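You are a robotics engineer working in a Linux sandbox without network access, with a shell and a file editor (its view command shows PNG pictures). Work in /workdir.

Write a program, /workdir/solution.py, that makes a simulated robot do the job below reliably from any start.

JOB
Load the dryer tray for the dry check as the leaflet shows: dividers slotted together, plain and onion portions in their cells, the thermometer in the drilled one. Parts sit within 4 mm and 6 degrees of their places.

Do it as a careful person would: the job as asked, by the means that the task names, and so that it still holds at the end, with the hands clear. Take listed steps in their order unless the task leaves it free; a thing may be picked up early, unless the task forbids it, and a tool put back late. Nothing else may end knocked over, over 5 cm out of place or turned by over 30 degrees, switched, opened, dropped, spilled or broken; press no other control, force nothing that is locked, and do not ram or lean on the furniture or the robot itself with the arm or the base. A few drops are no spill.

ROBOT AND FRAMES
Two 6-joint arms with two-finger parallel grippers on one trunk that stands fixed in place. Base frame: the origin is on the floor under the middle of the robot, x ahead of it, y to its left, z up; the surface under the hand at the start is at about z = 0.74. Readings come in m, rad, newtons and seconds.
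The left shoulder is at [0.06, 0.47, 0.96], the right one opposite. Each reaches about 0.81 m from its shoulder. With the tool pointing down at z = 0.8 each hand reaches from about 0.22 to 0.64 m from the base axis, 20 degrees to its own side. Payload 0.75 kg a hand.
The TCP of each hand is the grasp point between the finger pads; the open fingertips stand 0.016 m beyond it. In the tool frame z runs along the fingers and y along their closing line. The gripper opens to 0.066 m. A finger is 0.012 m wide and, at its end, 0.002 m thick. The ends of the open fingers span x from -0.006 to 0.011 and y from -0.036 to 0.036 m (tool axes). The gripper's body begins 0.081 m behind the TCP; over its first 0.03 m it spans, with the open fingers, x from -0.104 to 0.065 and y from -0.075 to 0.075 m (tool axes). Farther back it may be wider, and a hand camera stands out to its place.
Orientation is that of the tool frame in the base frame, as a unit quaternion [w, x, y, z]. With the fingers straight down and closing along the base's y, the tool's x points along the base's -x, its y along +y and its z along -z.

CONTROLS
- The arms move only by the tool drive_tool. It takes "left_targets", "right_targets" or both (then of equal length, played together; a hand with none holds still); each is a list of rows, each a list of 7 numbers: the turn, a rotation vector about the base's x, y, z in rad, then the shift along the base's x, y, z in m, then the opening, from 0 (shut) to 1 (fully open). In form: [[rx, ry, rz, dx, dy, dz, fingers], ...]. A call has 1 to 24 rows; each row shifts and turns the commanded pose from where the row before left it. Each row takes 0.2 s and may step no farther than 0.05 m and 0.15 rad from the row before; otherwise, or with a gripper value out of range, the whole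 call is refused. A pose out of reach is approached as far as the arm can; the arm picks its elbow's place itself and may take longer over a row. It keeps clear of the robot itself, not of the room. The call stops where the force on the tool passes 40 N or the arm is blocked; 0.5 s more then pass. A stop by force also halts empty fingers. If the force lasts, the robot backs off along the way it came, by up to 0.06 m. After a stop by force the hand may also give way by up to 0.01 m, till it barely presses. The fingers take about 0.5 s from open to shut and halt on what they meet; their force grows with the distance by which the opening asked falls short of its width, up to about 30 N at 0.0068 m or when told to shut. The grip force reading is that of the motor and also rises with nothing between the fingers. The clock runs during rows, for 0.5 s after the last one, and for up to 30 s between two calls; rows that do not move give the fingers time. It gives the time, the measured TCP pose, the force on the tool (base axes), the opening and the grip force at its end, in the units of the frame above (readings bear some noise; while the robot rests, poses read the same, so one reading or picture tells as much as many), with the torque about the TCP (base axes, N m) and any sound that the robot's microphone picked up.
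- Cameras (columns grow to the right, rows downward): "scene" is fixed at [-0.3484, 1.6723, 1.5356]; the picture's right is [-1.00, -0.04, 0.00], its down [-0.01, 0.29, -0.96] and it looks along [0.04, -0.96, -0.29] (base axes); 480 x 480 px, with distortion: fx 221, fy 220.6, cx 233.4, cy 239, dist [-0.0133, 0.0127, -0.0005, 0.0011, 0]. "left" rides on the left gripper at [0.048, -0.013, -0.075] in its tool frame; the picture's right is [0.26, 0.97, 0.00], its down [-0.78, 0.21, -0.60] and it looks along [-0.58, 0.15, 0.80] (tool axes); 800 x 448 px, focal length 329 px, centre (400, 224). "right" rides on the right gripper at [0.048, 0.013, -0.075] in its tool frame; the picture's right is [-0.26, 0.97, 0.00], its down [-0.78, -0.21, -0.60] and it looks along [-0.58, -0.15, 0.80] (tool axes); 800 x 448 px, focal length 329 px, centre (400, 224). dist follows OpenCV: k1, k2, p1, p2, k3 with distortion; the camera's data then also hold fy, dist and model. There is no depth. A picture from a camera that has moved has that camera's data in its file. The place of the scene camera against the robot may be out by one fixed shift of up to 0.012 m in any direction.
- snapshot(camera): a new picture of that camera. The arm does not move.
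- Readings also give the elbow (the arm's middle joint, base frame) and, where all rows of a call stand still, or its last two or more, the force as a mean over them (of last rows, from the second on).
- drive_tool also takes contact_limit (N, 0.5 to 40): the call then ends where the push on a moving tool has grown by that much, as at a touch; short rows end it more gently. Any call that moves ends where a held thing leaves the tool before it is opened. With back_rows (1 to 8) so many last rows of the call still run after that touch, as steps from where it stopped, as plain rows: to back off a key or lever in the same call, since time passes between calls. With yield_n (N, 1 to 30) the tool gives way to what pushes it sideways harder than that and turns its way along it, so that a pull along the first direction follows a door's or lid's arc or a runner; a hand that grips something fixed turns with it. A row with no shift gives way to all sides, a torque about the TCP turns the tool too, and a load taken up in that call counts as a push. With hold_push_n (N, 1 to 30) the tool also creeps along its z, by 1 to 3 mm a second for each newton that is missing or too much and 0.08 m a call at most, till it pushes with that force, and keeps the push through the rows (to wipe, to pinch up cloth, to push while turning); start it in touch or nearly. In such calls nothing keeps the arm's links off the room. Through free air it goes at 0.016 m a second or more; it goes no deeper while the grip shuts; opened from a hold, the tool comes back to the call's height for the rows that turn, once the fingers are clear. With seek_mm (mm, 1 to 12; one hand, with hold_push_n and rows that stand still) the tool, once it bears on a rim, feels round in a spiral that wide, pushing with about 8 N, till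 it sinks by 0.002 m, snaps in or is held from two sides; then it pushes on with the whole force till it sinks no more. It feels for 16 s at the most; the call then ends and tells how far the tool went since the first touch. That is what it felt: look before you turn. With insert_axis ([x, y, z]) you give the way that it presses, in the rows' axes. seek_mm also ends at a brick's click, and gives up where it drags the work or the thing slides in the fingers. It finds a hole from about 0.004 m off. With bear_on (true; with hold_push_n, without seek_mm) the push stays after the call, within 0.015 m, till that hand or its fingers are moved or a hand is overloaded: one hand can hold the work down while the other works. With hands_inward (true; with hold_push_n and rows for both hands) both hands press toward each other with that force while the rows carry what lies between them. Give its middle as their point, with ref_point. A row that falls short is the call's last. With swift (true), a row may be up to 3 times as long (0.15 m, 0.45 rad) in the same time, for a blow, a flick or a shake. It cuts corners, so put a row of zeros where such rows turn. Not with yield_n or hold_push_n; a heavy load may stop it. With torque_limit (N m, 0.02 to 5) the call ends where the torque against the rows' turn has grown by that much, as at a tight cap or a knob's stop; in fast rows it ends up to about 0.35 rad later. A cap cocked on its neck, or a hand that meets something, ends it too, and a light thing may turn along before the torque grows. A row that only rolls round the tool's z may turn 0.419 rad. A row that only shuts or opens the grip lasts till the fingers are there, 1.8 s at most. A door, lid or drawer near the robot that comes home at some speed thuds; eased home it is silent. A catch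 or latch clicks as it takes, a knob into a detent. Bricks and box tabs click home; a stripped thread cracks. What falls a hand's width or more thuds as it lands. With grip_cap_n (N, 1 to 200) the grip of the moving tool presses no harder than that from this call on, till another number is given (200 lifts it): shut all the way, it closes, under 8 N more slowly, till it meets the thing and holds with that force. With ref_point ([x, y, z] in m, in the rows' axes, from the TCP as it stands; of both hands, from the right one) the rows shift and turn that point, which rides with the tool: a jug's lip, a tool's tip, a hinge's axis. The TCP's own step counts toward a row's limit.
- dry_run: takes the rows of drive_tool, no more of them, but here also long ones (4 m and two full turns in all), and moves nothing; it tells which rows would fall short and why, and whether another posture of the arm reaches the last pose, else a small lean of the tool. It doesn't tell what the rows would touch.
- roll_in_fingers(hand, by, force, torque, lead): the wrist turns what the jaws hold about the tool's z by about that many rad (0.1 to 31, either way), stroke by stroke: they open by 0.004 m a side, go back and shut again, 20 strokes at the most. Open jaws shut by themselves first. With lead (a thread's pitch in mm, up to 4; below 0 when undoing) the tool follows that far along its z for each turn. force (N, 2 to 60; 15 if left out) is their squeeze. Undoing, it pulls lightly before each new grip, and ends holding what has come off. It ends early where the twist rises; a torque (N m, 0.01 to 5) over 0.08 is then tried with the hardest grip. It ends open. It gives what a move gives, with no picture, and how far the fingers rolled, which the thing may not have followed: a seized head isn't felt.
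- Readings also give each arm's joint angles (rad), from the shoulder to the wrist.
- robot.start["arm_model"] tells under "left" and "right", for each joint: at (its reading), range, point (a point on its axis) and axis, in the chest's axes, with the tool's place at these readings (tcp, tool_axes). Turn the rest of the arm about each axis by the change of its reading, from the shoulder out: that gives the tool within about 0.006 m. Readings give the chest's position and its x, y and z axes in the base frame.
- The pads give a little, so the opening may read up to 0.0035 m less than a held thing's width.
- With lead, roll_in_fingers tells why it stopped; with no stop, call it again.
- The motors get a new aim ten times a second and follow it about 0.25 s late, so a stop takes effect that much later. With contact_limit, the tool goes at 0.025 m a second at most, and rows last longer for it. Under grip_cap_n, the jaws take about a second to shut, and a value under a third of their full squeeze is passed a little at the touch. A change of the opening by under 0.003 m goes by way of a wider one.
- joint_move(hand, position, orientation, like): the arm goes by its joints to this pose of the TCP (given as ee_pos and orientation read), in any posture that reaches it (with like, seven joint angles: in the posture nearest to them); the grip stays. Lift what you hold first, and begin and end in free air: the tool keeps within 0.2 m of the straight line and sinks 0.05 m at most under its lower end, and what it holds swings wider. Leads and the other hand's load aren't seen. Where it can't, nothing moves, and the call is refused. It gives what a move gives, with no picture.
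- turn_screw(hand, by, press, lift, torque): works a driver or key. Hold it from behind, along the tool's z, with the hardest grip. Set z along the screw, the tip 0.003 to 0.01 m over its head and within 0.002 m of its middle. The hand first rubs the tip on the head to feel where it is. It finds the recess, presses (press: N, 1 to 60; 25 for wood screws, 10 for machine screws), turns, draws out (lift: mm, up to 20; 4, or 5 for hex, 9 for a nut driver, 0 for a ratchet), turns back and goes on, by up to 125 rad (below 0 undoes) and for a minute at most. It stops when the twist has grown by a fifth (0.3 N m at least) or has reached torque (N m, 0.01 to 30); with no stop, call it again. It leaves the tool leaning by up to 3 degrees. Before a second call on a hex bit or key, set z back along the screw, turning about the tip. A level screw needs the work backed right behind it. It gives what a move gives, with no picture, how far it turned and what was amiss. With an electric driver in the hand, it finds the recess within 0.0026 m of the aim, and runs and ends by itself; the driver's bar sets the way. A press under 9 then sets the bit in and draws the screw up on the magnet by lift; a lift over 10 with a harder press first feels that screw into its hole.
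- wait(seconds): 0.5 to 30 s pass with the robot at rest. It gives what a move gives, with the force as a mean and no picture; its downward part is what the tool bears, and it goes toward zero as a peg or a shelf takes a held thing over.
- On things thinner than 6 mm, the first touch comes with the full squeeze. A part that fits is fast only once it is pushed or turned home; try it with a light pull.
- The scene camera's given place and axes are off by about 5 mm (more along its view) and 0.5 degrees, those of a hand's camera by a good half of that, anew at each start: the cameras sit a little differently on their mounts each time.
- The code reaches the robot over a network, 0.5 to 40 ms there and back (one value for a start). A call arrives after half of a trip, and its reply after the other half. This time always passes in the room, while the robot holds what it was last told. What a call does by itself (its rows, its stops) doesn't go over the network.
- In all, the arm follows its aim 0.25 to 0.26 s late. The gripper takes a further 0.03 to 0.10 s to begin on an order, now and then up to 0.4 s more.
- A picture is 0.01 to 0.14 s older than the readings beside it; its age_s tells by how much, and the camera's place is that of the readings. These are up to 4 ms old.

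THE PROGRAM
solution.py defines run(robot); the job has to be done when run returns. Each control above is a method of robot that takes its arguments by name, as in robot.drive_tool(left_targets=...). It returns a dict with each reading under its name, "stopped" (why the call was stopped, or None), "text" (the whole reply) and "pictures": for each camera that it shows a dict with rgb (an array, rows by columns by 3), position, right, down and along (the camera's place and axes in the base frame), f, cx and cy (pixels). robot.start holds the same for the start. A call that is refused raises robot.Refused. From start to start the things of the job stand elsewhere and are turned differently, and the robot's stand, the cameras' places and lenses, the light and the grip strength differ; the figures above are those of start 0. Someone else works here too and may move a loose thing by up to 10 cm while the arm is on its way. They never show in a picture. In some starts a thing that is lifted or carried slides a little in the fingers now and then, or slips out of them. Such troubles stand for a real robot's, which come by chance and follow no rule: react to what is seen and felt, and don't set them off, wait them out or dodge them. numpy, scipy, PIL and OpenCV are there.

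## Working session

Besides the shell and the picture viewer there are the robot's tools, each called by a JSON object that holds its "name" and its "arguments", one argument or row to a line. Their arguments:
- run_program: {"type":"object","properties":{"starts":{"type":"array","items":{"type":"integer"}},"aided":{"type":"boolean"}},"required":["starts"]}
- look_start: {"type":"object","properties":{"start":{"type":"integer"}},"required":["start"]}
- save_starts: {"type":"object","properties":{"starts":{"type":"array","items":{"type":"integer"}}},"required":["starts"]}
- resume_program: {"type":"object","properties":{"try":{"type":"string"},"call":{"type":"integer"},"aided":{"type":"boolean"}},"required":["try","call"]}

Start 0 reads:
t: 0.0
left_ee_pos: [0.327, 0.1345, 1.0069]
left_orientation: [-0.004, 0.001, 1.0, 0.005]
left_force: [-0.5, -0.6, 0.4]
left_ft_torque: [-0.04, -0.04, -0.02]
left_grip_width: 0.066
left_grip_force: 0.1
left_joint angles: [0.897, 0.253, 0.0, 1.414, 0.002, 1.487, 0.895]
left_elbow: [0.1435, 0.3661, 1.2337]
right_ee_pos: [0.3102, -0.1715, 1.0678]
right_orientation: [-0.003, -0.001, 1.0, -0.004]
right_force: [-0.5, -1.0, -0.2]
right_ft_torque: [0.07, -0.02, -0.04]
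right_grip_width: 0.0659
right_grip_force: 0.0
right_joint angles: [0.873, 0.108, 0.0, 1.41, -0.002, 1.634, 0.871]
right_elbow: [0.1201, -0.4011, 1.2505]
chest position: [0.0, 0.0, 0.96]
chest axes: [[1.0, 0.0, 0.0], [0.0, 1.0, 0.0], [0.0, 0.0, 1.0]]
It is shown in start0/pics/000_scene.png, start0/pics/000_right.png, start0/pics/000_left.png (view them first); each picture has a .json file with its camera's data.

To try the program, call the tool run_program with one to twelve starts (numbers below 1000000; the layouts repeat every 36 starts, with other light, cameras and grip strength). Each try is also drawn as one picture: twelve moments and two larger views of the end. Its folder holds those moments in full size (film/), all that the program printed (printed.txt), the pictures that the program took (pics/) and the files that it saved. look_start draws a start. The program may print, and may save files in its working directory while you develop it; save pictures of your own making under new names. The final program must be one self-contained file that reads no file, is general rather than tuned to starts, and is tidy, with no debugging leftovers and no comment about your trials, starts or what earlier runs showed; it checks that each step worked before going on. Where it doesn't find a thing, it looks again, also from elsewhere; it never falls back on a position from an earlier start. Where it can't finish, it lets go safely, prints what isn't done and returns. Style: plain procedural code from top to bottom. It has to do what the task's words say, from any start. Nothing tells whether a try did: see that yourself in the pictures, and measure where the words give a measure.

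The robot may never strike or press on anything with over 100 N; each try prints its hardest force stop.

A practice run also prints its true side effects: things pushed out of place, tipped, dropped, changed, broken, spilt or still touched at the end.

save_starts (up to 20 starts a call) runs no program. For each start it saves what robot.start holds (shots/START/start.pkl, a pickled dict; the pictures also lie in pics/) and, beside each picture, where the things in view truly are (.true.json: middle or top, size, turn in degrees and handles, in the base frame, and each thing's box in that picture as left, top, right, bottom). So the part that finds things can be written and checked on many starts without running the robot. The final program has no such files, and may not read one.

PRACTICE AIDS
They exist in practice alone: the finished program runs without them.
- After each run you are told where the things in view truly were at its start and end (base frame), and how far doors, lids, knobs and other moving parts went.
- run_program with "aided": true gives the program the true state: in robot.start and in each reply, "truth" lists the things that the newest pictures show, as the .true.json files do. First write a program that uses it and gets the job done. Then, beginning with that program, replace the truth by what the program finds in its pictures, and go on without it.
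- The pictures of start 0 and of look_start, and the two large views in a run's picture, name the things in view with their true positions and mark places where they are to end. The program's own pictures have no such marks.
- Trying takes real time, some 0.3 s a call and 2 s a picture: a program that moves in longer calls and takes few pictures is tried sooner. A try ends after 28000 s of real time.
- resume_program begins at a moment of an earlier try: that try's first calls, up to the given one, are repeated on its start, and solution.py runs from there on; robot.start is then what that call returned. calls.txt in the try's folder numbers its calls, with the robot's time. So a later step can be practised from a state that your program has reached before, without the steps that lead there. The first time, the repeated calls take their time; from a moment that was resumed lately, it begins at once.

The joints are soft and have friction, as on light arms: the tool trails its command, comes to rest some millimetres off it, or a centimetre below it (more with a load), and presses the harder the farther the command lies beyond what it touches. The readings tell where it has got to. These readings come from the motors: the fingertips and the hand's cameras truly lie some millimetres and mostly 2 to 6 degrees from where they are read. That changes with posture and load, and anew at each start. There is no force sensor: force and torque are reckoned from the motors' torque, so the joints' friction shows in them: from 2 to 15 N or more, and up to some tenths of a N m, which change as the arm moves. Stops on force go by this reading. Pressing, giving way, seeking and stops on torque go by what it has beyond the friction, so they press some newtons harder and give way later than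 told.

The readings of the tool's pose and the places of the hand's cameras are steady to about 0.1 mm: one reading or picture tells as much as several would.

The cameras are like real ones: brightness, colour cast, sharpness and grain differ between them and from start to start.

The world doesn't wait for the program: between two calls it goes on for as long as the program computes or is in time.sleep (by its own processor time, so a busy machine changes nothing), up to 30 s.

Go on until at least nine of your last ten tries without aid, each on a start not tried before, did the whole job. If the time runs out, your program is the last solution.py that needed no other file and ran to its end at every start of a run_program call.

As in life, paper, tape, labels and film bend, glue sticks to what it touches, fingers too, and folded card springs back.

```bash
cd /workdir; ls -laR . | head -50; for f in start0/pics/*.json; do echo $f; cat $f; echo; done; nproc; free -g; python3 -c "import cv2, scipy, numpy; print(cv2.__version__, scipy.__version__, numpy.__version__)"
```

```text
.:
total 16
drwxr-xr-x  4 agent agent 4096 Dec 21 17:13 .
drwxr-xr-x 22 root  root  4096 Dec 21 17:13 ..
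drwxr-xr-x  2 agent agent 4096 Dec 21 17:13 pics
drwxr-xr-x  3 agent agent 4096 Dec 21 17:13 start0

./pics:
total 8
drwxr-xr-x 2 agent agent 4096 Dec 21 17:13 .
drwxr-xr-x 4 agent agent 4096 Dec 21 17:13 ..

./start0:
total 12
drwxr-xr-x 3 agent agent 4096 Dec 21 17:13 .
drwxr-xr-x 4 agent agent 4096 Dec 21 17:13 ..
drwxr-xr-x 2 agent agent 4096 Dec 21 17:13 pics

./start0/pics:
total 1196
drwxr-xr-x 2 agent agent   4096 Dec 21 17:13 .
drwxr-xr-x 3 agent agent   4096 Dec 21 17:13 ..
-rw-r--r-- 1 agent agent    196 Jan  1  1970 000_left.json
-rw-r--r-- 1 agent agent 426193 Jan  1  1970 000_left.png
-rw-r--r-- 1 agent agent    197 Jan  1  1970 000_right.json
-rw-r--r-- 1 agent agent 473355 Jan  1  1970 000_right.png
-rw-r--r-- 1 agent agent    279 Jan  1  1970 000_scene.json
-rw-r--r-- 1 agent agent 295977 Jan  1  1970 000_scene.png
start0/pics/000_left.json
{"position": [0.2784, 0.1206, 1.083], "right": [-0.253, 0.9674, 0.0103], "down": [0.7815, 0.1981, 0.5917], "along": [0.5704, 0.1578, -0.8062], "f": 329.3, "cx": 400.0, "cy": 224.0, "age_s": 0.107}
start0/pics/000_right.json
{"position": [0.2623, -0.159, 1.1427], "right": [0.2563, 0.9666, -0.0097], "down": [0.7784, -0.2004, 0.595], "along": [0.5731, -0.16, -0.8037], "f": 329.3, "cx": 400.0, "cy": 224.0, "age_s": 0.124}
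start0/pics/000_scene.json
{"position": [-0.3484, 1.6723, 1.5356], "right": [-0.9992, -0.0392, 0.0], "down": [-0.0114, 0.2903, -0.9569], "along": [0.0375, -0.9561, -0.2906], "f": 221.0, "cx": 233.4, "cy": 239.0, "fy": 220.6, "dist": [-0.0133, 0.0127, -0.0005, 0.0011, 0], "model": "radial", "age_s": 0.134}
2
               total        used        free      shared  buff/cache   available
Mem:               3           0           3           0           0           3
Swap:              0           0           0
4.12.0 1.16.1 2.3.5
```

View /workdir/start0/pics/000_scene.png

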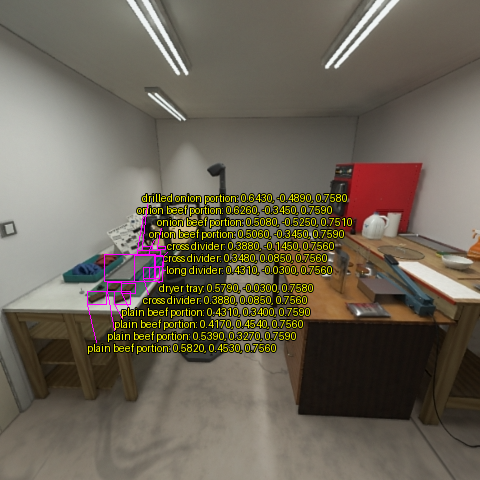

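View /workdir/start0/pics/000_right.png

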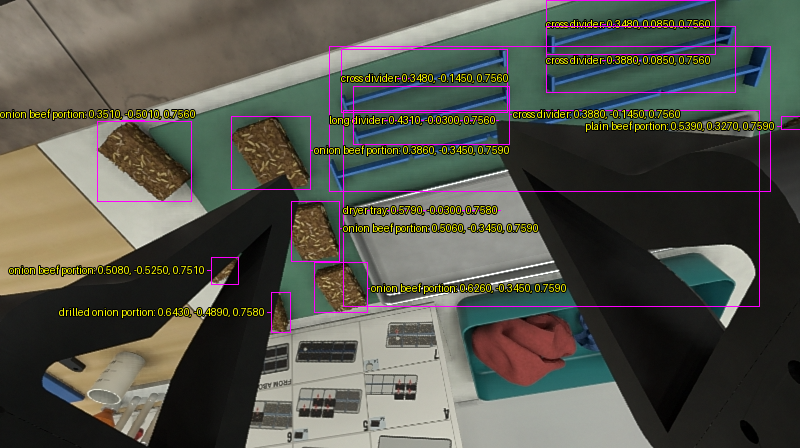

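View /workdir/start0/pics/000_left.png

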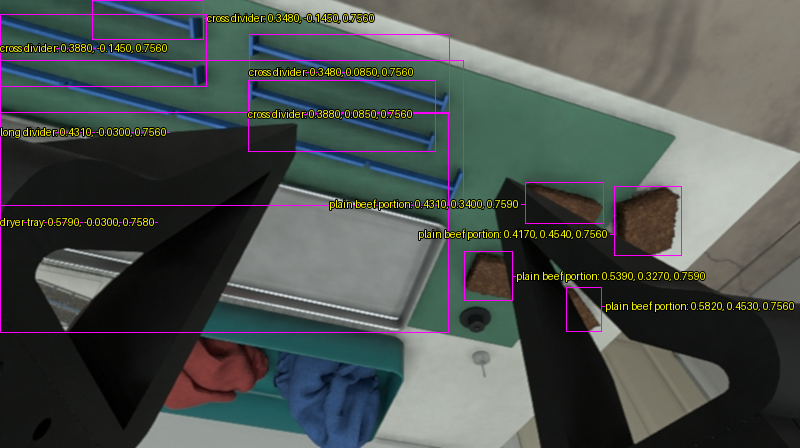

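{"name": "save_starts", "arguments": {
  "starts": [0,1,2,3,4,5,6,7,8,9,10,11,12,13,14,15,16,17,18,19]
}}

```text
shots/0: start.pkl, pics/000_scene.true.json, pics/000_right.true.json, pics/000_left.true.json
shots/1: start.pkl, pics/000_scene.true.json, pics/000_right.true.json, pics/000_left.true.json
shots/2: start.pkl, pics/000_scene.true.json, pics/000_right.true.json, pics/000_left.true.json
shots/3: start.pkl, pics/000_scene.true.json, pics/000_right.true.json, pics/000_left.true.json
shots/4: start.pkl, pics/000_scene.true.json, pics/000_right.true.json, pics/000_left.true.json
shots/5: start.pkl, pics/000_scene.true.json, pics/000_right.true.json, pics/000_left.true.json
shots/6: start.pkl, pics/000_scene.true.json, pics/000_right.true.json, pics/000_left.true.json
shots/7: start.pkl, pics/000_scene.true.json, pics/000_right.true.json, pics/000_left.true.json
shots/8: start.pkl, pics/000_scene.true.json, pics/000_right.true.json, pics/000_left.true.json
shots/9: start.pkl, pics/000_scene.true.json, pics/000_right.true.json, pics/000_left.true.json
shots/10: start.pkl, pics/000_scene.true.json, pics/000_right.true.json, pics/000_left.true.json
shots/11: start.pkl, pics/000_scene.true.json, pics/000_right.true.json, pics/000_left.true.json
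shots/12: start.pkl, pics/000_scene.true.json, pics/000_right.true.json, pics/000_left.true.json
shots/13: start.pkl, pics/000_scene.true.json, pics/000_right.true.json, pics/000_left.true.json
shots/14: start.pkl, pics/000_scene.true.json, pics/000_right.true.json, pics/000_left.true.json
shots/15: start.pkl, pics/000_scene.true.json, pics/000_right.true.json, pics/000_left.true.json
shots/16: start.pkl, pics/000_scene.true.json, pics/000_right.true.json, pics/000_left.true.json
shots/17: start.pkl, pics/000_scene.true.json, pics/000_right.true.json, pics/000_left.true.json
shots/18: start.pkl, pics/000_scene.true.json, pics/000_right.true.json, pics/000_left.true.json
shots/19: start.pkl, pics/000_scene.true.json, pics/000_right.true.json, pics/000_left.true.json
```

{"name": "look_start", "arguments": {
  "start": 1
}}

```text
t: 0.0
left_ee_pos: [0.3312, 0.126, 1.0213]
left_orientation: [-0.004, 0.001, 1.0, 0.005]
left_force: [-0.9, 0.0, -0.3]
left_ft_torque: [0.01, 0.01, 0.01]
left_grip_width: 0.0661
left_grip_force: 0.1
left_joint angles: [0.904, 0.281, 0.0, 1.323, 0.0, 1.548, 0.901]
left_elbow: [0.1479, 0.3594, 1.2307]
right_ee_pos: [0.3312, -0.1248, 1.0136]
right_orientation: [-0.004, 0.0, 1.0, -0.004]
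right_force: [0.3, 0.8, -0.7]
right_ft_torque: [-0.02, 0.08, 0.03]
right_grip_width: 0.0662
right_grip_force: 0.0
right_joint angles: [0.904, 0.288, 0.0, 1.342, 0.002, 1.525, 0.902]
right_elbow: [0.149, -0.3591, 1.2322]
chest position: [0.0002, 0.0001, 0.96]
chest axes: [[1.0, 0.0, 0.0], [0.0, 1.0, 0.0], [0.0, 0.0, 1.0]]
pictures: runs/002_start1/pics/000_scene.png, runs/002_start1/pics/000_right.png, runs/002_start1/pics/000_left.png
```

```bash
cd /workdir; ls shots/0 shots/0/pics; for c in scene left right; do cat shots/0/pics/000_$c.true.json; echo; echo; done; python3 -c "
import pickle
d=pickle.load(open('shots/0/start.pkl','rb'))
for k,v in d.items():
    if k!='pictures': print(k,repr(v))
print(d['pictures'].keys())
for k,v in d['pictures']['left'].items():
    if k!='rgb': print(k,v)
"
```

```text
shots/0:
pics
start.pkl

shots/0/pics:
000_left.json
000_left.png
000_left.true.json
000_right.json
000_right.png
000_right.true.json
000_scene.json
000_scene.png
000_scene.true.json
{"time_s": 0.0, "things": [{"name": "dryer tray", "centre": [0.579, -0.03, 0.758], "size": [0.52, 0.204, 0.021], "yaw": -90.0, "tilt": 0, "foot_top_z": [0.748, 0.769], "box": [104, 254, 155, 281]}, {"name": "long divider", "centre": [0.431, -0.03, 0.756], "size": [0.498, 0.04, 0.016], "yaw": -90.0, "tilt": 0, "foot_top_z": [0.748, 0.764], "box": [134, 255, 162, 281]}, {"name": "cross divider", "centre": [0.348, 0.085, 0.756], "size": [0.183, 0.016, 0.016], "yaw": -90.0, "tilt": 0, "foot_top_z": [0.748, 0.764], "box": [149, 267, 159, 278]}, {"name": "cross divider", "centre": [0.348, -0.145, 0.756], "size": [0.183, 0.016, 0.016], "yaw": -90.0, "tilt": 0, "foot_top_z": [0.748, 0.764]}, {"name": "cross divider", "centre": [0.388, 0.085, 0.756], "size": [0.183, 0.016, 0.016], "yaw": -90.0, "tilt":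 0, "foot_top_z": [0.748, 0.764], "box": [143, 267, 154, 278]}, {"name": "cross divider", "centre": [0.388, -0.145, 0.756], "size": [0.183, 0.016, 0.016], "yaw": -90.0, "tilt": 0, "foot_top_z": [0.748, 0.764], "box": [154, 256, 163, 266]}, {"name": "plain beef portion", "centre": [0.431, 0.34, 0.759], "size": [0.09, 0.058, 0.022], "yaw": 91.0, "tilt": 0, "foot_top_z": [0.748, 0.77], "box": [121, 283, 135, 293]}, {"name": "plain beef portion", "centre": [0.417, 0.454, 0.756], "size": [0.09, 0.058, 0.022], "yaw": 38.0, "tilt": 6, "foot_top_z": [0.739, 0.772], "box": [114, 291, 130, 304]}, {"name": "plain beef portion", "centre": [0.539, 0.327, 0.759], "size": [0.09, 0.058, 0.022], "yaw": -87.0, "tilt": 0, "foot_top_z": [0.748, 0.77], "box": [107, 282, 121, 291]}, {"name": "plain beef portion", "centre": [0.582, 0.453, 0.756], "size": [0.09, 0.058, 0.022], "yaw": -125.0, "tilt": 6, "foot_top_z": [0.739, 0.772], "box": [87, 291, 106, 304]}, {"name": "onion beef portion", "centre": [0.386, -0.345, 0.759], "size": [0.09, 0.058, 0.022], "yaw": 3.0, "tilt": 0, "foot_top_z": [0.748, 0.77]}, {"name": "onion beef portion", "centre": [0.351, -0.501, 0.756], "size": [0.09, 0.058, 0.022], "yaw": -161.0, "tilt": 8, "foot_top_z": [0.739, 0.773]}, {"name": "onion beef portion", "centre": [0.506, -0.345, 0.759], "size": [0.09, 0.058, 0.022], "yaw": -5.0, "tilt": 0, "foot_top_z": [0.748, 0.77], "box": [149, 250, 160, 255]}, {"name": "onion beef portion", "centre": [0.508, -0.525, 0.751], "size": [0.09, 0.058, 0.022], "yaw": -159.0, "tilt": 0, "foot_top_z": [0.74, 0.762], "box": [157, 246, 165, 249]}, {"name": "onion beef portion", "centre": [0.626, -0.345, 0.759], "size": [0.09, 0.058, 0.022], "yaw": 3.0, "tilt": 0, "foot_top_z": [0.748, 0.77], "box": [137, 250, 149, 254]}, {"name": "drilled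 onion portion", "centre": [0.643, -0.489, 0.758], "size": [0.09, 0.058, 0.022], "yaw": -15.0, "tilt": 10, "foot_top_z": [0.74, 0.776], "box": [142, 246, 152, 250]}]}

{"time_s": 0.0, "things": [{"name": "dryer tray", "centre": [0.579, -0.03, 0.758], "size": [0.52, 0.204, 0.021], "yaw": -90.0, "tilt": 0, "foot_top_z": [0.748, 0.769], "box": [0, 112, 448, 332]}, {"name": "long divider", "centre": [0.431, -0.03, 0.756], "size": [0.498, 0.04, 0.016], "yaw": -90.0, "tilt": 0, "foot_top_z": [0.748, 0.764], "box": [0, 60, 463, 205]}, {"name": "cross divider", "centre": [0.348, 0.085, 0.756], "size": [0.183, 0.016, 0.016], "yaw": -90.0, "tilt": 0, "foot_top_z": [0.748, 0.764], "box": [249, 34, 449, 113]}, {"name": "cross divider", "centre": [0.348, -0.145, 0.756], "size": [0.183, 0.016, 0.016], "yaw": -90.0, "tilt": 0, "foot_top_z": [0.748, 0.764], "box": [92, 0, 203, 39]}, {"name": "cross divider", "centre": [0.388, 0.085, 0.756], "size": [0.183, 0.016, 0.016], "yaw": -90.0, "tilt": 0, "foot_top_z": [0.748, 0.764], "box": [248, 80, 435, 151]}, {"name": "cross divider", "centre": [0.388, -0.145, 0.756], "size": [0.183, 0.016, 0.016], "yaw": -90.0, "tilt": 0, "foot_top_z": [0.748, 0.764], "box": [0, 14, 206, 86]}, {"name": "plain beef portion", "centre": [0.431, 0.34, 0.759], "size": [0.09, 0.058, 0.022], "yaw": 91.0, "tilt": 0, "foot_top_z": [0.748, 0.77], "box": [525, 182, 603, 223]}, {"name": "plain beef portion", "centre": [0.417, 0.454, 0.756], "size": [0.09, 0.058, 0.022], "yaw": 38.0, "tilt": 6, "foot_top_z": [0.739, 0.772], "box": [614, 186, 681, 255]}, {"name": "plain beef portion", "centre": [0.539, 0.327, 0.759], "size": [0.09, 0.058, 0.022], "yaw": -87.0, "tilt": 0, "foot_top_z": [0.748, 0.77], "box": [464, 251, 512, 300]}, {"name": "plain beef portion", "centre": [0.582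, 0.453, 0.756], "size": [0.09, 0.058, 0.022], "yaw": -125.0, "tilt": 6, "foot_top_z": [0.739, 0.772], "box": [566, 287, 601, 331]}, {"name": "onion beef portion", "centre": [0.386, -0.345, 0.759], "size": [0.09, 0.058, 0.022], "yaw": 3.0, "tilt": 0, "foot_top_z": [0.748, 0.77]}, {"name": "onion beef portion", "centre": [0.351, -0.501, 0.756], "size": [0.09, 0.058, 0.022], "yaw": -161.0, "tilt": 8, "foot_top_z": [0.739, 0.773]}, {"name": "onion beef portion", "centre": [0.506, -0.345, 0.759], "size": [0.09, 0.058, 0.022], "yaw": -5.0, "tilt": 0, "foot_top_z": [0.748, 0.77]}, {"name": "onion beef portion", "centre": [0.508, -0.525, 0.751], "size": [0.09, 0.058, 0.022], "yaw": -159.0, "tilt": 0, "foot_top_z": [0.74, 0.762]}, {"name": "onion beef portion", "centre": [0.626, -0.345, 0.759], "size": [0.09, 0.058, 0.022], "yaw": 3.0, "tilt": 0, "foot_top_z": [0.748, 0.77]}, {"name": "drilled onion portion", "centre": [0.643, -0.489, 0.758], "size": [0.09, 0.058, 0.022], "yaw": -15.0, "tilt": 10, "foot_top_z": [0.74, 0.776]}]}

{"time_s": 0.0, "things": [{"name": "dryer tray", "centre": [0.579, -0.03, 0.758], "size": [0.52, 0.204, 0.021], "yaw": -90.0, "tilt": 0, "foot_top_z": [0.748, 0.769], "box": [343, 110, 759, 306]}, {"name": "long divider", "centre": [0.431, -0.03, 0.756], "size": [0.498, 0.04, 0.016], "yaw": -90.0, "tilt": 0, "foot_top_z": [0.748, 0.764], "box": [329, 46, 770, 191]}, {"name": "cross divider", "centre": [0.348, 0.085, 0.756], "size": [0.183, 0.016, 0.016], "yaw": -90.0, "tilt": 0, "foot_top_z": [0.748, 0.764], "box": [546, 0, 715, 54]}, {"name": "cross divider", "centre": [0.348, -0.145, 0.756], "size": [0.183, 0.016, 0.016], "yaw": -90.0, "tilt": 0, "foot_top_z": [0.748, 0.764], "box": [341, 49, 507, 112]}, {"name": "cross divider", "centre": [0.388, 0.085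, 0.756], "size": [0.183, 0.016, 0.016], "yaw": -90.0, "tilt": 0, "foot_top_z": [0.748, 0.764], "box": [546, 26, 735, 92]}, {"name": "cross divider", "centre": [0.388, -0.145, 0.756], "size": [0.183, 0.016, 0.016], "yaw": -90.0, "tilt": 0, "foot_top_z": [0.748, 0.764], "box": [353, 86, 509, 144]}, {"name": "plain beef portion", "centre": [0.431, 0.34, 0.759], "size": [0.09, 0.058, 0.022], "yaw": 91.0, "tilt": 0, "foot_top_z": [0.748, 0.77]}, {"name": "plain beef portion", "centre": [0.417, 0.454, 0.756], "size": [0.09, 0.058, 0.022], "yaw": 38.0, "tilt": 6, "foot_top_z": [0.739, 0.772]}, {"name": "plain beef portion", "centre": [0.539, 0.327, 0.759], "size": [0.09, 0.058, 0.022], "yaw": -87.0, "tilt": 0, "foot_top_z": [0.748, 0.77], "box": [781, 116, 800, 129]}, {"name": "plain beef portion", "centre": [0.582, 0.453, 0.756], "size": [0.09, 0.058, 0.022], "yaw": -125.0, "tilt": 6, "foot_top_z": [0.739, 0.772]}, {"name": "onion beef portion", "centre": [0.386, -0.345, 0.759], "size": [0.09, 0.058, 0.022], "yaw": 3.0, "tilt": 0, "foot_top_z": [0.748, 0.77], "box": [231, 116, 310, 189]}, {"name": "onion beef portion", "centre": [0.351, -0.501, 0.756], "size": [0.09, 0.058, 0.022], "yaw": -161.0, "tilt": 8, "foot_top_z": [0.739, 0.773], "box": [97, 121, 191, 201]}, {"name": "onion beef portion", "centre": [0.506, -0.345, 0.759], "size": [0.09, 0.058, 0.022], "yaw": -5.0, "tilt": 0, "foot_top_z": [0.748, 0.77], "box": [291, 201, 339, 261]}, {"name": "onion beef portion", "centre": [0.508, -0.525, 0.751], "size": [0.09, 0.058, 0.022], "yaw": -159.0, "tilt": 0, "foot_top_z": [0.74, 0.762], "box": [211, 257, 238, 284]}, {"name": "onion beef portion", "centre": [0.626, -0.345, 0.759], "size": [0.09, 0.058, 0.022], "yaw": 3.0, "tilt": 0, "foot_top_z": [0.748, 0.77], "box": [314, 262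, 367, 312]}, {"name": "drilled onion portion", "centre": [0.643, -0.489, 0.758], "size": [0.09, 0.058, 0.022], "yaw": -15.0, "tilt": 10, "foot_top_z": [0.74, 0.776], "box": [271, 292, 290, 332]}]}

stopped None
text 't: 0.0\nleft_ee_pos: [0.327, 0.1345, 1.0069]\nleft_orientation: [-0.004, 0.001, 1.0, 0.005]\nleft_force: [-0.5, -0.6, 0.4]\nleft_ft_torque: [-0.04, -0.04, -0.02]\nleft_grip_width: 0.066\nleft_grip_force: 0.1\nleft_joint angles: [0.897, 0.253, 0.0, 1.414, 0.002, 1.487, 0.895]\nleft_elbow: [0.1435, 0.3661, 1.2337]\nright_ee_pos: [0.3102, -0.1715, 1.0678]\nright_orientation: [-0.003, -0.001, 1.0, -0.004]\nright_force: [-0.5, -1.0, -0.2]\nright_ft_torque: [0.07, -0.02, -0.04]\nright_grip_width: 0.0659\nright_grip_force: 0.0\nright_joint angles: [0.873, 0.108, 0.0, 1.41, -0.002, 1.634, 0.871]\nright_elbow: [0.1201, -0.4011, 1.2505]\nchest position: [0.0, 0.0, 0.96]\nchest axes: [[1.0, 0.0, 0.0], [0.0, 1.0, 0.0], [0.0, 0.0, 1.0]]'
t 0.0
left_ee_pos [0.327, 0.1345, 1.0069]
left_orientation [-0.004, 0.001, 1.0, 0.005]
left_force [-0.5, -0.6, 0.4]
left_ft_torque [-0.04, -0.04, -0.02]
left_grip_width 0.066
left_grip_force 0.1
left_joint angles [0.897, 0.253, 0.0, 1.414, 0.002, 1.487, 0.895]
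left_elbow [0.1435, 0.3661, 1.2337]
right_ee_pos [0.3102, -0.1715, 1.0678]
right_orientation [-0.003, -0.001, 1.0, -0.004]
right_force [-0.5, -1.0, -0.2]
right_ft_torque [0.07, -0.02, -0.04]
right_grip_width 0.0659
right_grip_force 0.0
right_joint angles [0.873, 0.108, 0.0, 1.41, -0.002, 1.634, 0.871]
right_elbow [0.1201, -0.4011, 1.2505]
chest position [0.0, 0.0, 0.96]
chest axes [[1.0, 0.0, 0.0], [0.0, 1.0, 0.0], [0.0, 0.0, 1.0]]
arm_model {'left': {'at': [0.8978, 0.25342, 0.0, 1.41354, 0.00227, 1.48754, 0.89535], 'range': [[-3.05433, 3.05433], [-1.81514, 1.22173], [0.0, 0.0], [0.03491, 3.10669], [-3.05433, 3.05433], [-1.8326, 2.19911], [-3.05433, 3.05433]], 'point': [[0.06, 0.47, -0.0481], [0.06, 0.47, 0.0], [0.06, 0.47, 0.0], [0.1428, 0.3661, 0.2755], [0.2669, 0.2104, 0.2563], [0.329, 0.1326, 0.2467], [0.328, 0.1335, 0.1419]], 'axis': [[0.0, 0.0, -1.0], [0.7819, 0.6234, 0.0], [0.0, 0.0, 0.0], [0.7819, 0.6234, 0.0], [-0.6205, 0.7783, 0.0961], [0.7818, 0.6236, -0.0022], [0.0098, -0.0088, 0.9999]], 'slides': [False, False, False, False, False, False, False], 'tcp': [0.3271, 0.1344, 0.0469], 'tool_axes': [[-1.0, 0.0013, 0.009], [0.0014, 1.0, 0.0088], [-0.009, 0.0088, -0.9999]]}, 'right': {'at': [0.87354, 0.10856, 0.0, 1.41005, -0.00105, 1.6331, 0.87127], 'range': [[-3.05433, 3.05433], [-1.81514, 1.22173], [0.0, 0.0], [0.03491, 3.10669], [-3.05433, 3.05433], [-1.8326, 2.19911], [-3.05433, 3.05433]], 'point': [[0.06, -0.47, -0.048], [0.06, -0.47, 0.0], [0.06, -0.47, 0.0], [0.1189, -0.3997, 0.2918], [0.2471, -0.2466, 0.3022], [0.3113, -0.17, 0.3074], [0.3107, -0.1709, 0.2027]], 'axis': [[0.0, 0.0, 1.0], [-0.7666, 0.6421, 0.0], [0.0, 0.0, 0.0], [-0.7666, 0.6421, 0.0], [0.6413, 0.7655, 0.0522], [-0.7666, 0.6422, -0.001], [-0.0057, -0.0083, -0.9999]], 'slides': [False, False,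 False, False, False, False, False], 'tcp': [0.3102, -0.1717, 0.1077], 'tool_axes': [[-1.0, -0.0013, 0.0049], [-0.0013, 1.0, -0.0083], [-0.0049, -0.0083, -1.0]]}}
dict_keys(['scene', 'right', 'left'])
position [0.2784 0.1206 1.083 ]
right [-0.253   0.9674  0.0103]
down [0.7815 0.1981 0.5917]
along [ 0.5704  0.1578 -0.8062]
f 329.3
cx 400.0
cy 224.0
age_s 0.107
```

View /workdir/runs/002_start1/pics/000_right.png

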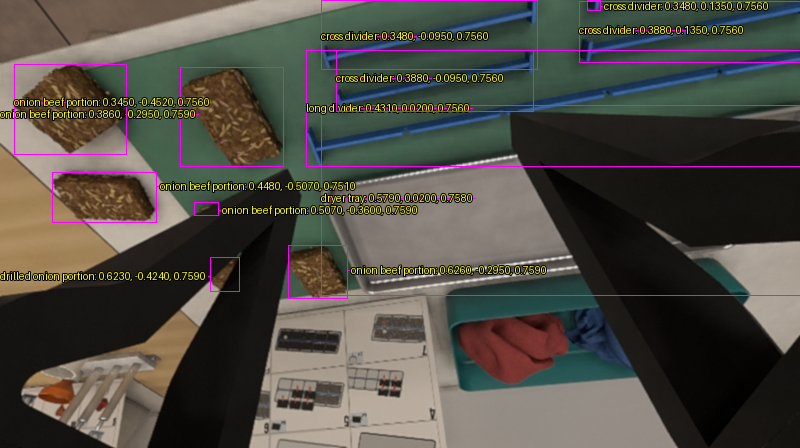

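View /workdir/runs/002_start1/pics/000_left.png

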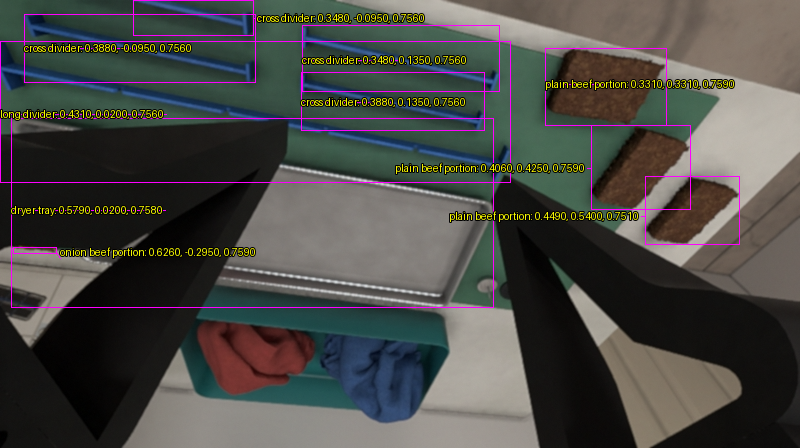

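```bash
cd /workdir; cat > tab.py <<'E'
import json,sys,glob
for s in map(int,sys.argv[1:]):
    T={}
    for c in ['scene','left','right']:
        d=json.load(open(f'shots/{s}/pics/000_{c}.true.json'))
        for t in d['things']:
            T[(t['name'],tuple(t['centre']))]=t
    print('== start',s)
    for k,t in T.items():
        print('  ',t['name'],t['centre'],t['size'],t['yaw'],t['tilt'],t['foot_top_z'],{a:b for a,b in t.items() if a not in('name','centre','size','yaw','tilt','foot_top_z','box')} or '')
E
python3 tab.py 1 2 3 4 5 6 7 8
```

```text
== start 1
   dryer tray [0.579, 0.02, 0.758] [0.52, 0.204, 0.021] -90.0 0 [0.748, 0.769] 
   long divider [0.431, 0.02, 0.756] [0.498, 0.04, 0.016] -90.0 0 [0.748, 0.764] 
   cross divider [0.348, 0.135, 0.756] [0.183, 0.016, 0.016] -90.0 0 [0.748, 0.764] 
   cross divider [0.348, -0.095, 0.756] [0.183, 0.016, 0.016] -90.0 0 [0.748, 0.764] 
   cross divider [0.388, 0.135, 0.756] [0.183, 0.016, 0.016] -90.0 0 [0.748, 0.764] 
   cross divider [0.388, -0.095, 0.756] [0.183, 0.016, 0.016] -90.0 0 [0.748, 0.764] 
   plain beef portion [0.331, 0.331, 0.759] [0.09, 0.058, 0.022] -86.0 0 [0.748, 0.77] 
   plain beef portion [0.406, 0.425, 0.759] [0.09, 0.058, 0.022] -3.0 0 [0.748, 0.77] 
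   plain beef portion [0.449, 0.54, 0.751] [0.09, 0.058, 0.022] -1.0 0 [0.74, 0.762] 
   plain beef portion [0.565, 0.509, 0.755] [0.09, 0.058, 0.022] -69.0 5 [0.74, 0.771] 
   onion beef portion [0.386, -0.295, 0.759] [0.09, 0.058, 0.022] 3.0 0 [0.748, 0.77] 
   onion beef portion [0.345, -0.452, 0.756] [0.09, 0.058, 0.022] -74.0 7 [0.74, 0.773] 
   onion beef portion [0.448, -0.507, 0.751] [0.09, 0.058, 0.022] -105.0 0 [0.74, 0.762] 
   onion beef portion [0.507, -0.36, 0.759] [0.09, 0.058, 0.022] 99.0 0 [0.748, 0.77] 
   onion beef portion [0.626, -0.295, 0.759] [0.09, 0.058, 0.022] 3.0 0 [0.748, 0.77] 
   drilled onion portion [0.623, -0.424, 0.759] [0.09, 0.058, 0.022] -178.0 0 [0.748, 0.77] 
== start 2
   dryer tray [0.536, 0.027, 0.758] [0.52, 0.204, 0.021] -91.0 0 [0.748, 0.769] 
   long divider [0.388, 0.029, 0.756] [0.498, 0.04, 0.016] -91.0 0 [0.748, 0.764] 
   cross divider [0.307, 0.145, 0.756] [0.183, 0.016, 0.016] -91.0 0 [0.748, 0.764] 
   cross divider [0.304, -0.085, 0.756] [0.183, 0.016, 0.016] -91.0 0 [0.748, 0.764] 
   cross divider [0.347, 0.144, 0.756] [0.183, 0.016, 0.016] -91.0 0 [0.748, 0.764] 
   cross divider [0.344, -0.086, 0.756] [0.183, 0.016, 0.016] -91.0 0 [0.748, 0.764] 
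   plain beef portion [0.367, 0.344, 0.759] [0.09, 0.058, 0.022] 3.0 0 [0.748, 0.77] 
   plain beef portion [0.488, 0.363, 0.759] [0.09, 0.058, 0.022] -137.0 0 [0.748, 0.77] 
   plain beef portion [0.416, 0.546, 0.751] [0.09, 0.058, 0.022] -8.0 0 [0.74, 0.762] 
   plain beef portion [0.548, 0.504, 0.756] [0.09, 0.058, 0.022] -99.0 6 [0.74, 0.772] 
   onion beef portion [0.396, -0.464, 0.751] [0.09, 0.058, 0.022] -175.0 0 [0.74, 0.762] 
   onion beef portion [0.292, -0.432, 0.757] [0.09, 0.058, 0.022] 82.0 8 [0.74, 0.775] 
   onion beef portion [0.459, -0.287, 0.759] [0.09, 0.058, 0.022] -6.0 0 [0.748, 0.77] 
   onion beef portion [0.52, -0.406, 0.759] [0.09, 0.058, 0.022] -86.0 0 [0.748, 0.77] 
   onion beef portion [0.579, -0.288, 0.759] [0.09, 0.058, 0.022] 2.0 0 [0.748, 0.77] 
   drilled onion portion [0.613, -0.43, 0.758] [0.09, 0.058, 0.022] 73.0 9 [0.74, 0.777] 
== start 3
   dryer tray [0.579, 0.07, 0.758] [0.52, 0.204, 0.021] -90.0 0 [0.748, 0.769] 
   long divider [0.431, 0.07, 0.756] [0.498, 0.04, 0.016] -90.0 0 [0.748, 0.764] 
   cross divider [0.348, 0.185, 0.756] [0.183, 0.016, 0.016] -90.0 0 [0.748, 0.764] 
   cross divider [0.348, -0.045, 0.756] [0.183, 0.016, 0.016] -90.0 0 [0.748, 0.764] 
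   cross divider [0.388, 0.185, 0.756] [0.183, 0.016, 0.016] -90.0 0 [0.748, 0.764] 
   cross divider [0.388, -0.045, 0.756] [0.183, 0.016, 0.016] -90.0 0 [0.748, 0.764] 
   plain beef portion [0.462, 0.429, 0.759] [0.09, 0.058, 0.022] 161.0 0 [0.748, 0.77] 
   plain beef portion [0.359, 0.545, 0.756] [0.09, 0.058, 0.022] 167.0 8 [0.74, 0.772] 
   plain beef portion [0.716, 0.417, 0.755] [0.09, 0.058, 0.022] 96.0 8 [0.74, 0.771] 
   plain beef portion [0.59, 0.499, 0.759] [0.09, 0.058, 0.022] -5.0 0 [0.748, 0.77] 
   onion beef portion [0.386, -0.245, 0.759] [0.09, 0.058, 0.022] 3.0 0 [0.748, 0.77] 
   onion beef portion [0.35, -0.393, 0.757] [0.09, 0.058, 0.022] 24.0 9 [0.739, 0.775] 
   onion beef portion [0.506, -0.245, 0.759] [0.09, 0.058, 0.022] -5.0 0 [0.748, 0.77] 
   onion beef portion [0.453, -0.356, 0.759] [0.09, 0.058, 0.022] 94.0 0 [0.748, 0.77] 
   onion beef portion [0.626, -0.245, 0.759] [0.09, 0.058, 0.022] 3.0 0 [0.748, 0.77] 
   drilled onion portion [0.644, -0.412, 0.756] [0.09, 0.058, 0.022] -36.0 6 [0.74, 0.772] 
== start 4
   dryer tray [0.578, 0.02, 0.758] [0.52, 0.204, 0.021] -90.0 0 [0.748, 0.769] 
   long divider [0.43, 0.02, 0.756] [0.498, 0.04, 0.016] -90.0 0 [0.748, 0.764] 
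   cross divider [0.347, 0.135, 0.756] [0.183, 0.016, 0.016] -90.0 0 [0.748, 0.764] 
   cross divider [0.348, -0.095, 0.756] [0.183, 0.016, 0.016] -90.0 0 [0.748, 0.764] 
   cross divider [0.387, 0.135, 0.756] [0.183, 0.016, 0.016] -90.0 0 [0.748, 0.764] 
   cross divider [0.388, -0.095, 0.756] [0.183, 0.016, 0.016] -90.0 0 [0.748, 0.764] 
   plain beef portion [0.405, 0.335, 0.759] [0.09, 0.058, 0.022] 4.0 0 [0.748, 0.77] 
   plain beef portion [0.382, 0.517, 0.755] [0.09, 0.058, 0.022] -53.0 5 [0.739, 0.771] 
   plain beef portion [0.53, 0.335, 0.759] [0.09, 0.058, 0.022] -2.0 0 [0.748, 0.77] 
   plain beef portion [0.605, 0.485, 0.757] [0.09, 0.058, 0.022] 44.0 8 [0.739, 0.775] 
   onion beef portion [0.458, -0.487, 0.751] [0.09, 0.058, 0.022] 28.0 0 [0.74, 0.762] 
   onion beef portion [0.342, -0.447, 0.757] [0.09, 0.058, 0.022] -96.0 8 [0.74, 0.774] 
   onion beef portion [0.348, -0.254, 0.759] [0.09, 0.058, 0.022] -13.0 0 [0.748, 0.77] 
   onion beef portion [0.472, -0.316, 0.759] [0.09, 0.058, 0.022] -54.0 0 [0.748, 0.77] 
   onion beef portion [0.619, -0.489, 0.751] [0.09, 0.058, 0.022] 20.0 0 [0.74, 0.762] 
   drilled onion portion [0.626, -0.385, 0.759] [0.09, 0.058, 0.022] -2.0 0 [0.748, 0.77] 
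== start 5
   dryer tray [0.529, 0.02, 0.758] [0.52, 0.204, 0.021] -90.0 0 [0.748, 0.769] 
   long divider [0.38, 0.02, 0.756] [0.498, 0.04, 0.016] -90.0 0 [0.748, 0.764] 
   cross divider [0.281, 0.155, 0.756] [0.183, 0.016, 0.016] 92.0 0 [0.748, 0.764] 
   cross divider [0.297, -0.095, 0.756] [0.183, 0.016, 0.016] -90.0 0 [0.748, 0.764] 
   cross divider [0.338, 0.135, 0.756] [0.183, 0.016, 0.016] -90.0 0 [0.748, 0.764] 
   cross divider [0.338, -0.095, 0.756] [0.183, 0.016, 0.016] -90.0 0 [0.748, 0.764] 
   plain beef portion [0.303, 0.317, 0.759] [0.09, 0.058, 0.022] 98.0 0 [0.748, 0.77] 
   plain beef portion [0.323, 0.453, 0.759] [0.09, 0.058, 0.022] 17.0 0 [0.748, 0.77] 
   plain beef portion [0.481, 0.335, 0.759] [0.09, 0.058, 0.022] -2.0 0 [0.748, 0.77] 
   plain beef portion [0.515, 0.504, 0.756] [0.09, 0.058, 0.022] 64.0 6 [0.74, 0.772] 
   onion beef portion [0.336, -0.295, 0.759] [0.09, 0.058, 0.022] 3.0 0 [0.748, 0.77] 
   onion beef portion [0.311, -0.412, 0.759] [0.09, 0.058, 0.022] -138.0 0 [0.748, 0.77] 
   onion beef portion [0.446, -0.372, 0.759] [0.09, 0.058, 0.022] 7.0 0 [0.748, 0.77] 
   onion beef portion [0.469, -0.468, 0.751] [0.09, 0.058, 0.022] 171.0 0 [0.74, 0.762] 
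   onion beef portion [0.576, -0.295, 0.759] [0.09, 0.058, 0.022] 3.0 0 [0.748, 0.77] 
   drilled onion portion [0.576, -0.385, 0.759] [0.09, 0.058, 0.022] -2.0 0 [0.748, 0.77] 
== start 6
   dryer tray [0.629, 0.07, 0.758] [0.52, 0.204, 0.021] -90.0 0 [0.748, 0.769] 
   long divider [0.481, 0.07, 0.756] [0.498, 0.04, 0.016] -90.0 0 [0.748, 0.764] 
   cross divider [0.398, 0.185, 0.756] [0.183, 0.016, 0.016] -90.0 0 [0.748, 0.764] 
   cross divider [0.398, -0.045, 0.756] [0.183, 0.016, 0.016] -90.0 0 [0.748, 0.764] 
   cross divider [0.437, 0.185, 0.756] [0.183, 0.016, 0.016] -90.0 0 [0.748, 0.764] 
   cross divider [0.437, -0.045, 0.756] [0.183, 0.016, 0.016] -90.0 0 [0.748, 0.764] 
   plain beef portion [0.548, 0.573, 0.751] [0.09, 0.058, 0.022] -177.0 0 [0.74, 0.762] 
   plain beef portion [0.397, 0.449, 0.759] [0.09, 0.058, 0.022] 177.0 0 [0.748, 0.77] 
   plain beef portion [0.581, 0.385, 0.759] [0.09, 0.058, 0.022] -2.0 0 [0.748, 0.77] 
   plain beef portion [0.581, 0.475, 0.759] [0.09, 0.058, 0.022] 5.0 0 [0.748, 0.77] 
   onion beef portion [0.436, -0.245, 0.759] [0.09, 0.058, 0.022] 3.0 0 [0.748, 0.77] 
   onion beef portion [0.43, -0.454, 0.751] [0.09, 0.058, 0.022] -107.0 0 [0.74, 0.762] 
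   onion beef portion [0.556, -0.245, 0.759] [0.09, 0.058, 0.022] -5.0 0 [0.748, 0.77] 
   onion beef portion [0.554, -0.428, 0.751] [0.09, 0.058, 0.022] -148.0 0 [0.74, 0.762] 
   onion beef portion [0.708, -0.25, 0.759] [0.09, 0.058, 0.022] 170.0 0 [0.748, 0.77] 
   drilled onion portion [0.676, -0.335, 0.759] [0.09, 0.058, 0.022] -2.0 0 [0.748, 0.77] 
== start 7
   dryer tray [0.579, 0.07, 0.758] [0.52, 0.204, 0.021] -90.0 0 [0.748, 0.769] 
   long divider [0.431, 0.07, 0.756] [0.498, 0.04, 0.016] -90.0 0 [0.748, 0.764] 
   cross divider [0.348, 0.185, 0.756] [0.183, 0.016, 0.016] -90.0 0 [0.748, 0.764] 
   cross divider [0.348, -0.045, 0.756] [0.183, 0.016, 0.016] -90.0 0 [0.748, 0.764] 
   cross divider [0.388, 0.185, 0.756] [0.183, 0.016, 0.016] -90.0 0 [0.748, 0.764] 
   cross divider [0.388, -0.045, 0.756] [0.183, 0.016, 0.016] -90.0 0 [0.748, 0.764] 
   plain beef portion [0.428, 0.415, 0.759] [0.09, 0.058, 0.022] -108.0 0 [0.748, 0.77] 
   plain beef portion [0.409, 0.54, 0.757] [0.09, 0.058, 0.022] 75.0 7 [0.74, 0.774] 
   plain beef portion [0.549, 0.429, 0.759] [0.09, 0.058, 0.022] 84.0 0 [0.748, 0.77] 
   plain beef portion [0.535, 0.557, 0.755] [0.09, 0.058, 0.022] -153.0 6 [0.739, 0.771] 
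   onion beef portion [0.553, -0.419, 0.751] [0.09, 0.058, 0.022] 177.0 0 [0.74, 0.762] 
   onion beef portion [0.372, -0.268, 0.759] [0.09, 0.058, 0.022] 147.0 0 [0.748, 0.77] 
   onion beef portion [0.506, -0.245, 0.759] [0.09, 0.058, 0.022] -5.0 0 [0.748, 0.77] 
   onion beef portion [0.445, -0.411, 0.756] [0.09, 0.058, 0.022] 93.0 6 [0.74, 0.772] 
   onion beef portion [0.626, -0.245, 0.759] [0.09, 0.058, 0.022] 3.0 0 [0.748, 0.77] 
   drilled onion portion [0.626, -0.335, 0.759] [0.09, 0.058, 0.022] -2.0 0 [0.748, 0.77] 
== start 8
   dryer tray [0.529, 0.02, 0.758] [0.52, 0.204, 0.021] -90.0 0 [0.748, 0.769] 
   long divider [0.381, 0.02, 0.756] [0.498, 0.04, 0.016] -90.0 0 [0.748, 0.764] 
   cross divider [0.298, 0.135, 0.756] [0.183, 0.016, 0.016] -90.0 0 [0.748, 0.764] 
   cross divider [0.277, -0.083, 0.756] [0.183, 0.016, 0.016] 80.0 0 [0.748, 0.764] 
   cross divider [0.329, 0.171, 0.756] [0.183, 0.016, 0.016] 92.0 0 [0.748, 0.764] 
   cross divider [0.338, -0.095, 0.756] [0.183, 0.016, 0.016] -90.0 0 [0.748, 0.764] 
   plain beef portion [0.357, 0.531, 0.751] [0.09, 0.058, 0.022] -19.0 0 [0.74, 0.762] 
   plain beef portion [0.322, 0.405, 0.759] [0.09, 0.058, 0.022] 15.0 0 [0.748, 0.77] 
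   plain beef portion [0.447, 0.389, 0.759] [0.09, 0.058, 0.022] 27.0 0 [0.748, 0.77] 
   plain beef portion [0.5, 0.495, 0.756] [0.09, 0.058, 0.022] -15.0 8 [0.739, 0.772] 
   onion beef portion [0.303, -0.25, 0.759] [0.09, 0.058, 0.022] 0.0 0 [0.748, 0.77] 
   onion beef portion [0.335, -0.434, 0.758] [0.09, 0.058, 0.022] -172.0 14 [0.739, 0.777] 
   onion beef portion [0.456, -0.295, 0.759] [0.09, 0.058, 0.022] -5.0 0 [0.748, 0.77] 
   onion beef portion [0.456, -0.385, 0.759] [0.09, 0.058, 0.022] 2.0 0 [0.748, 0.77] 
   onion beef portion [0.597, -0.407, 0.759] [0.09, 0.058, 0.022] -75.0 0 [0.748, 0.77] 
   drilled onion portion [0.484, -0.512, 0.751] [0.09, 0.058, 0.022] 152.0 0 [0.74, 0.762] 
```

```bash
cd /workdir; mkdir -p v; python3 -c "
import cv2,numpy as np
rows=[]
for s in range(2,6):
    rows.append(np.hstack([cv2.imread(f'shots/{s}/pics/000_{c}.png') for c in ['right','left']]))
cv2.imwrite('v/a.png',np.vstack(rows))
im=cv2.imread('shots/0/pics/000_scene.png')
cv2.imwrite('v/b.png',cv2.resize(im[170:340,40:230],None,fx=6,fy=6,interpolation=cv2.INTER_CUBIC))
"
```

```text
(no output)
```

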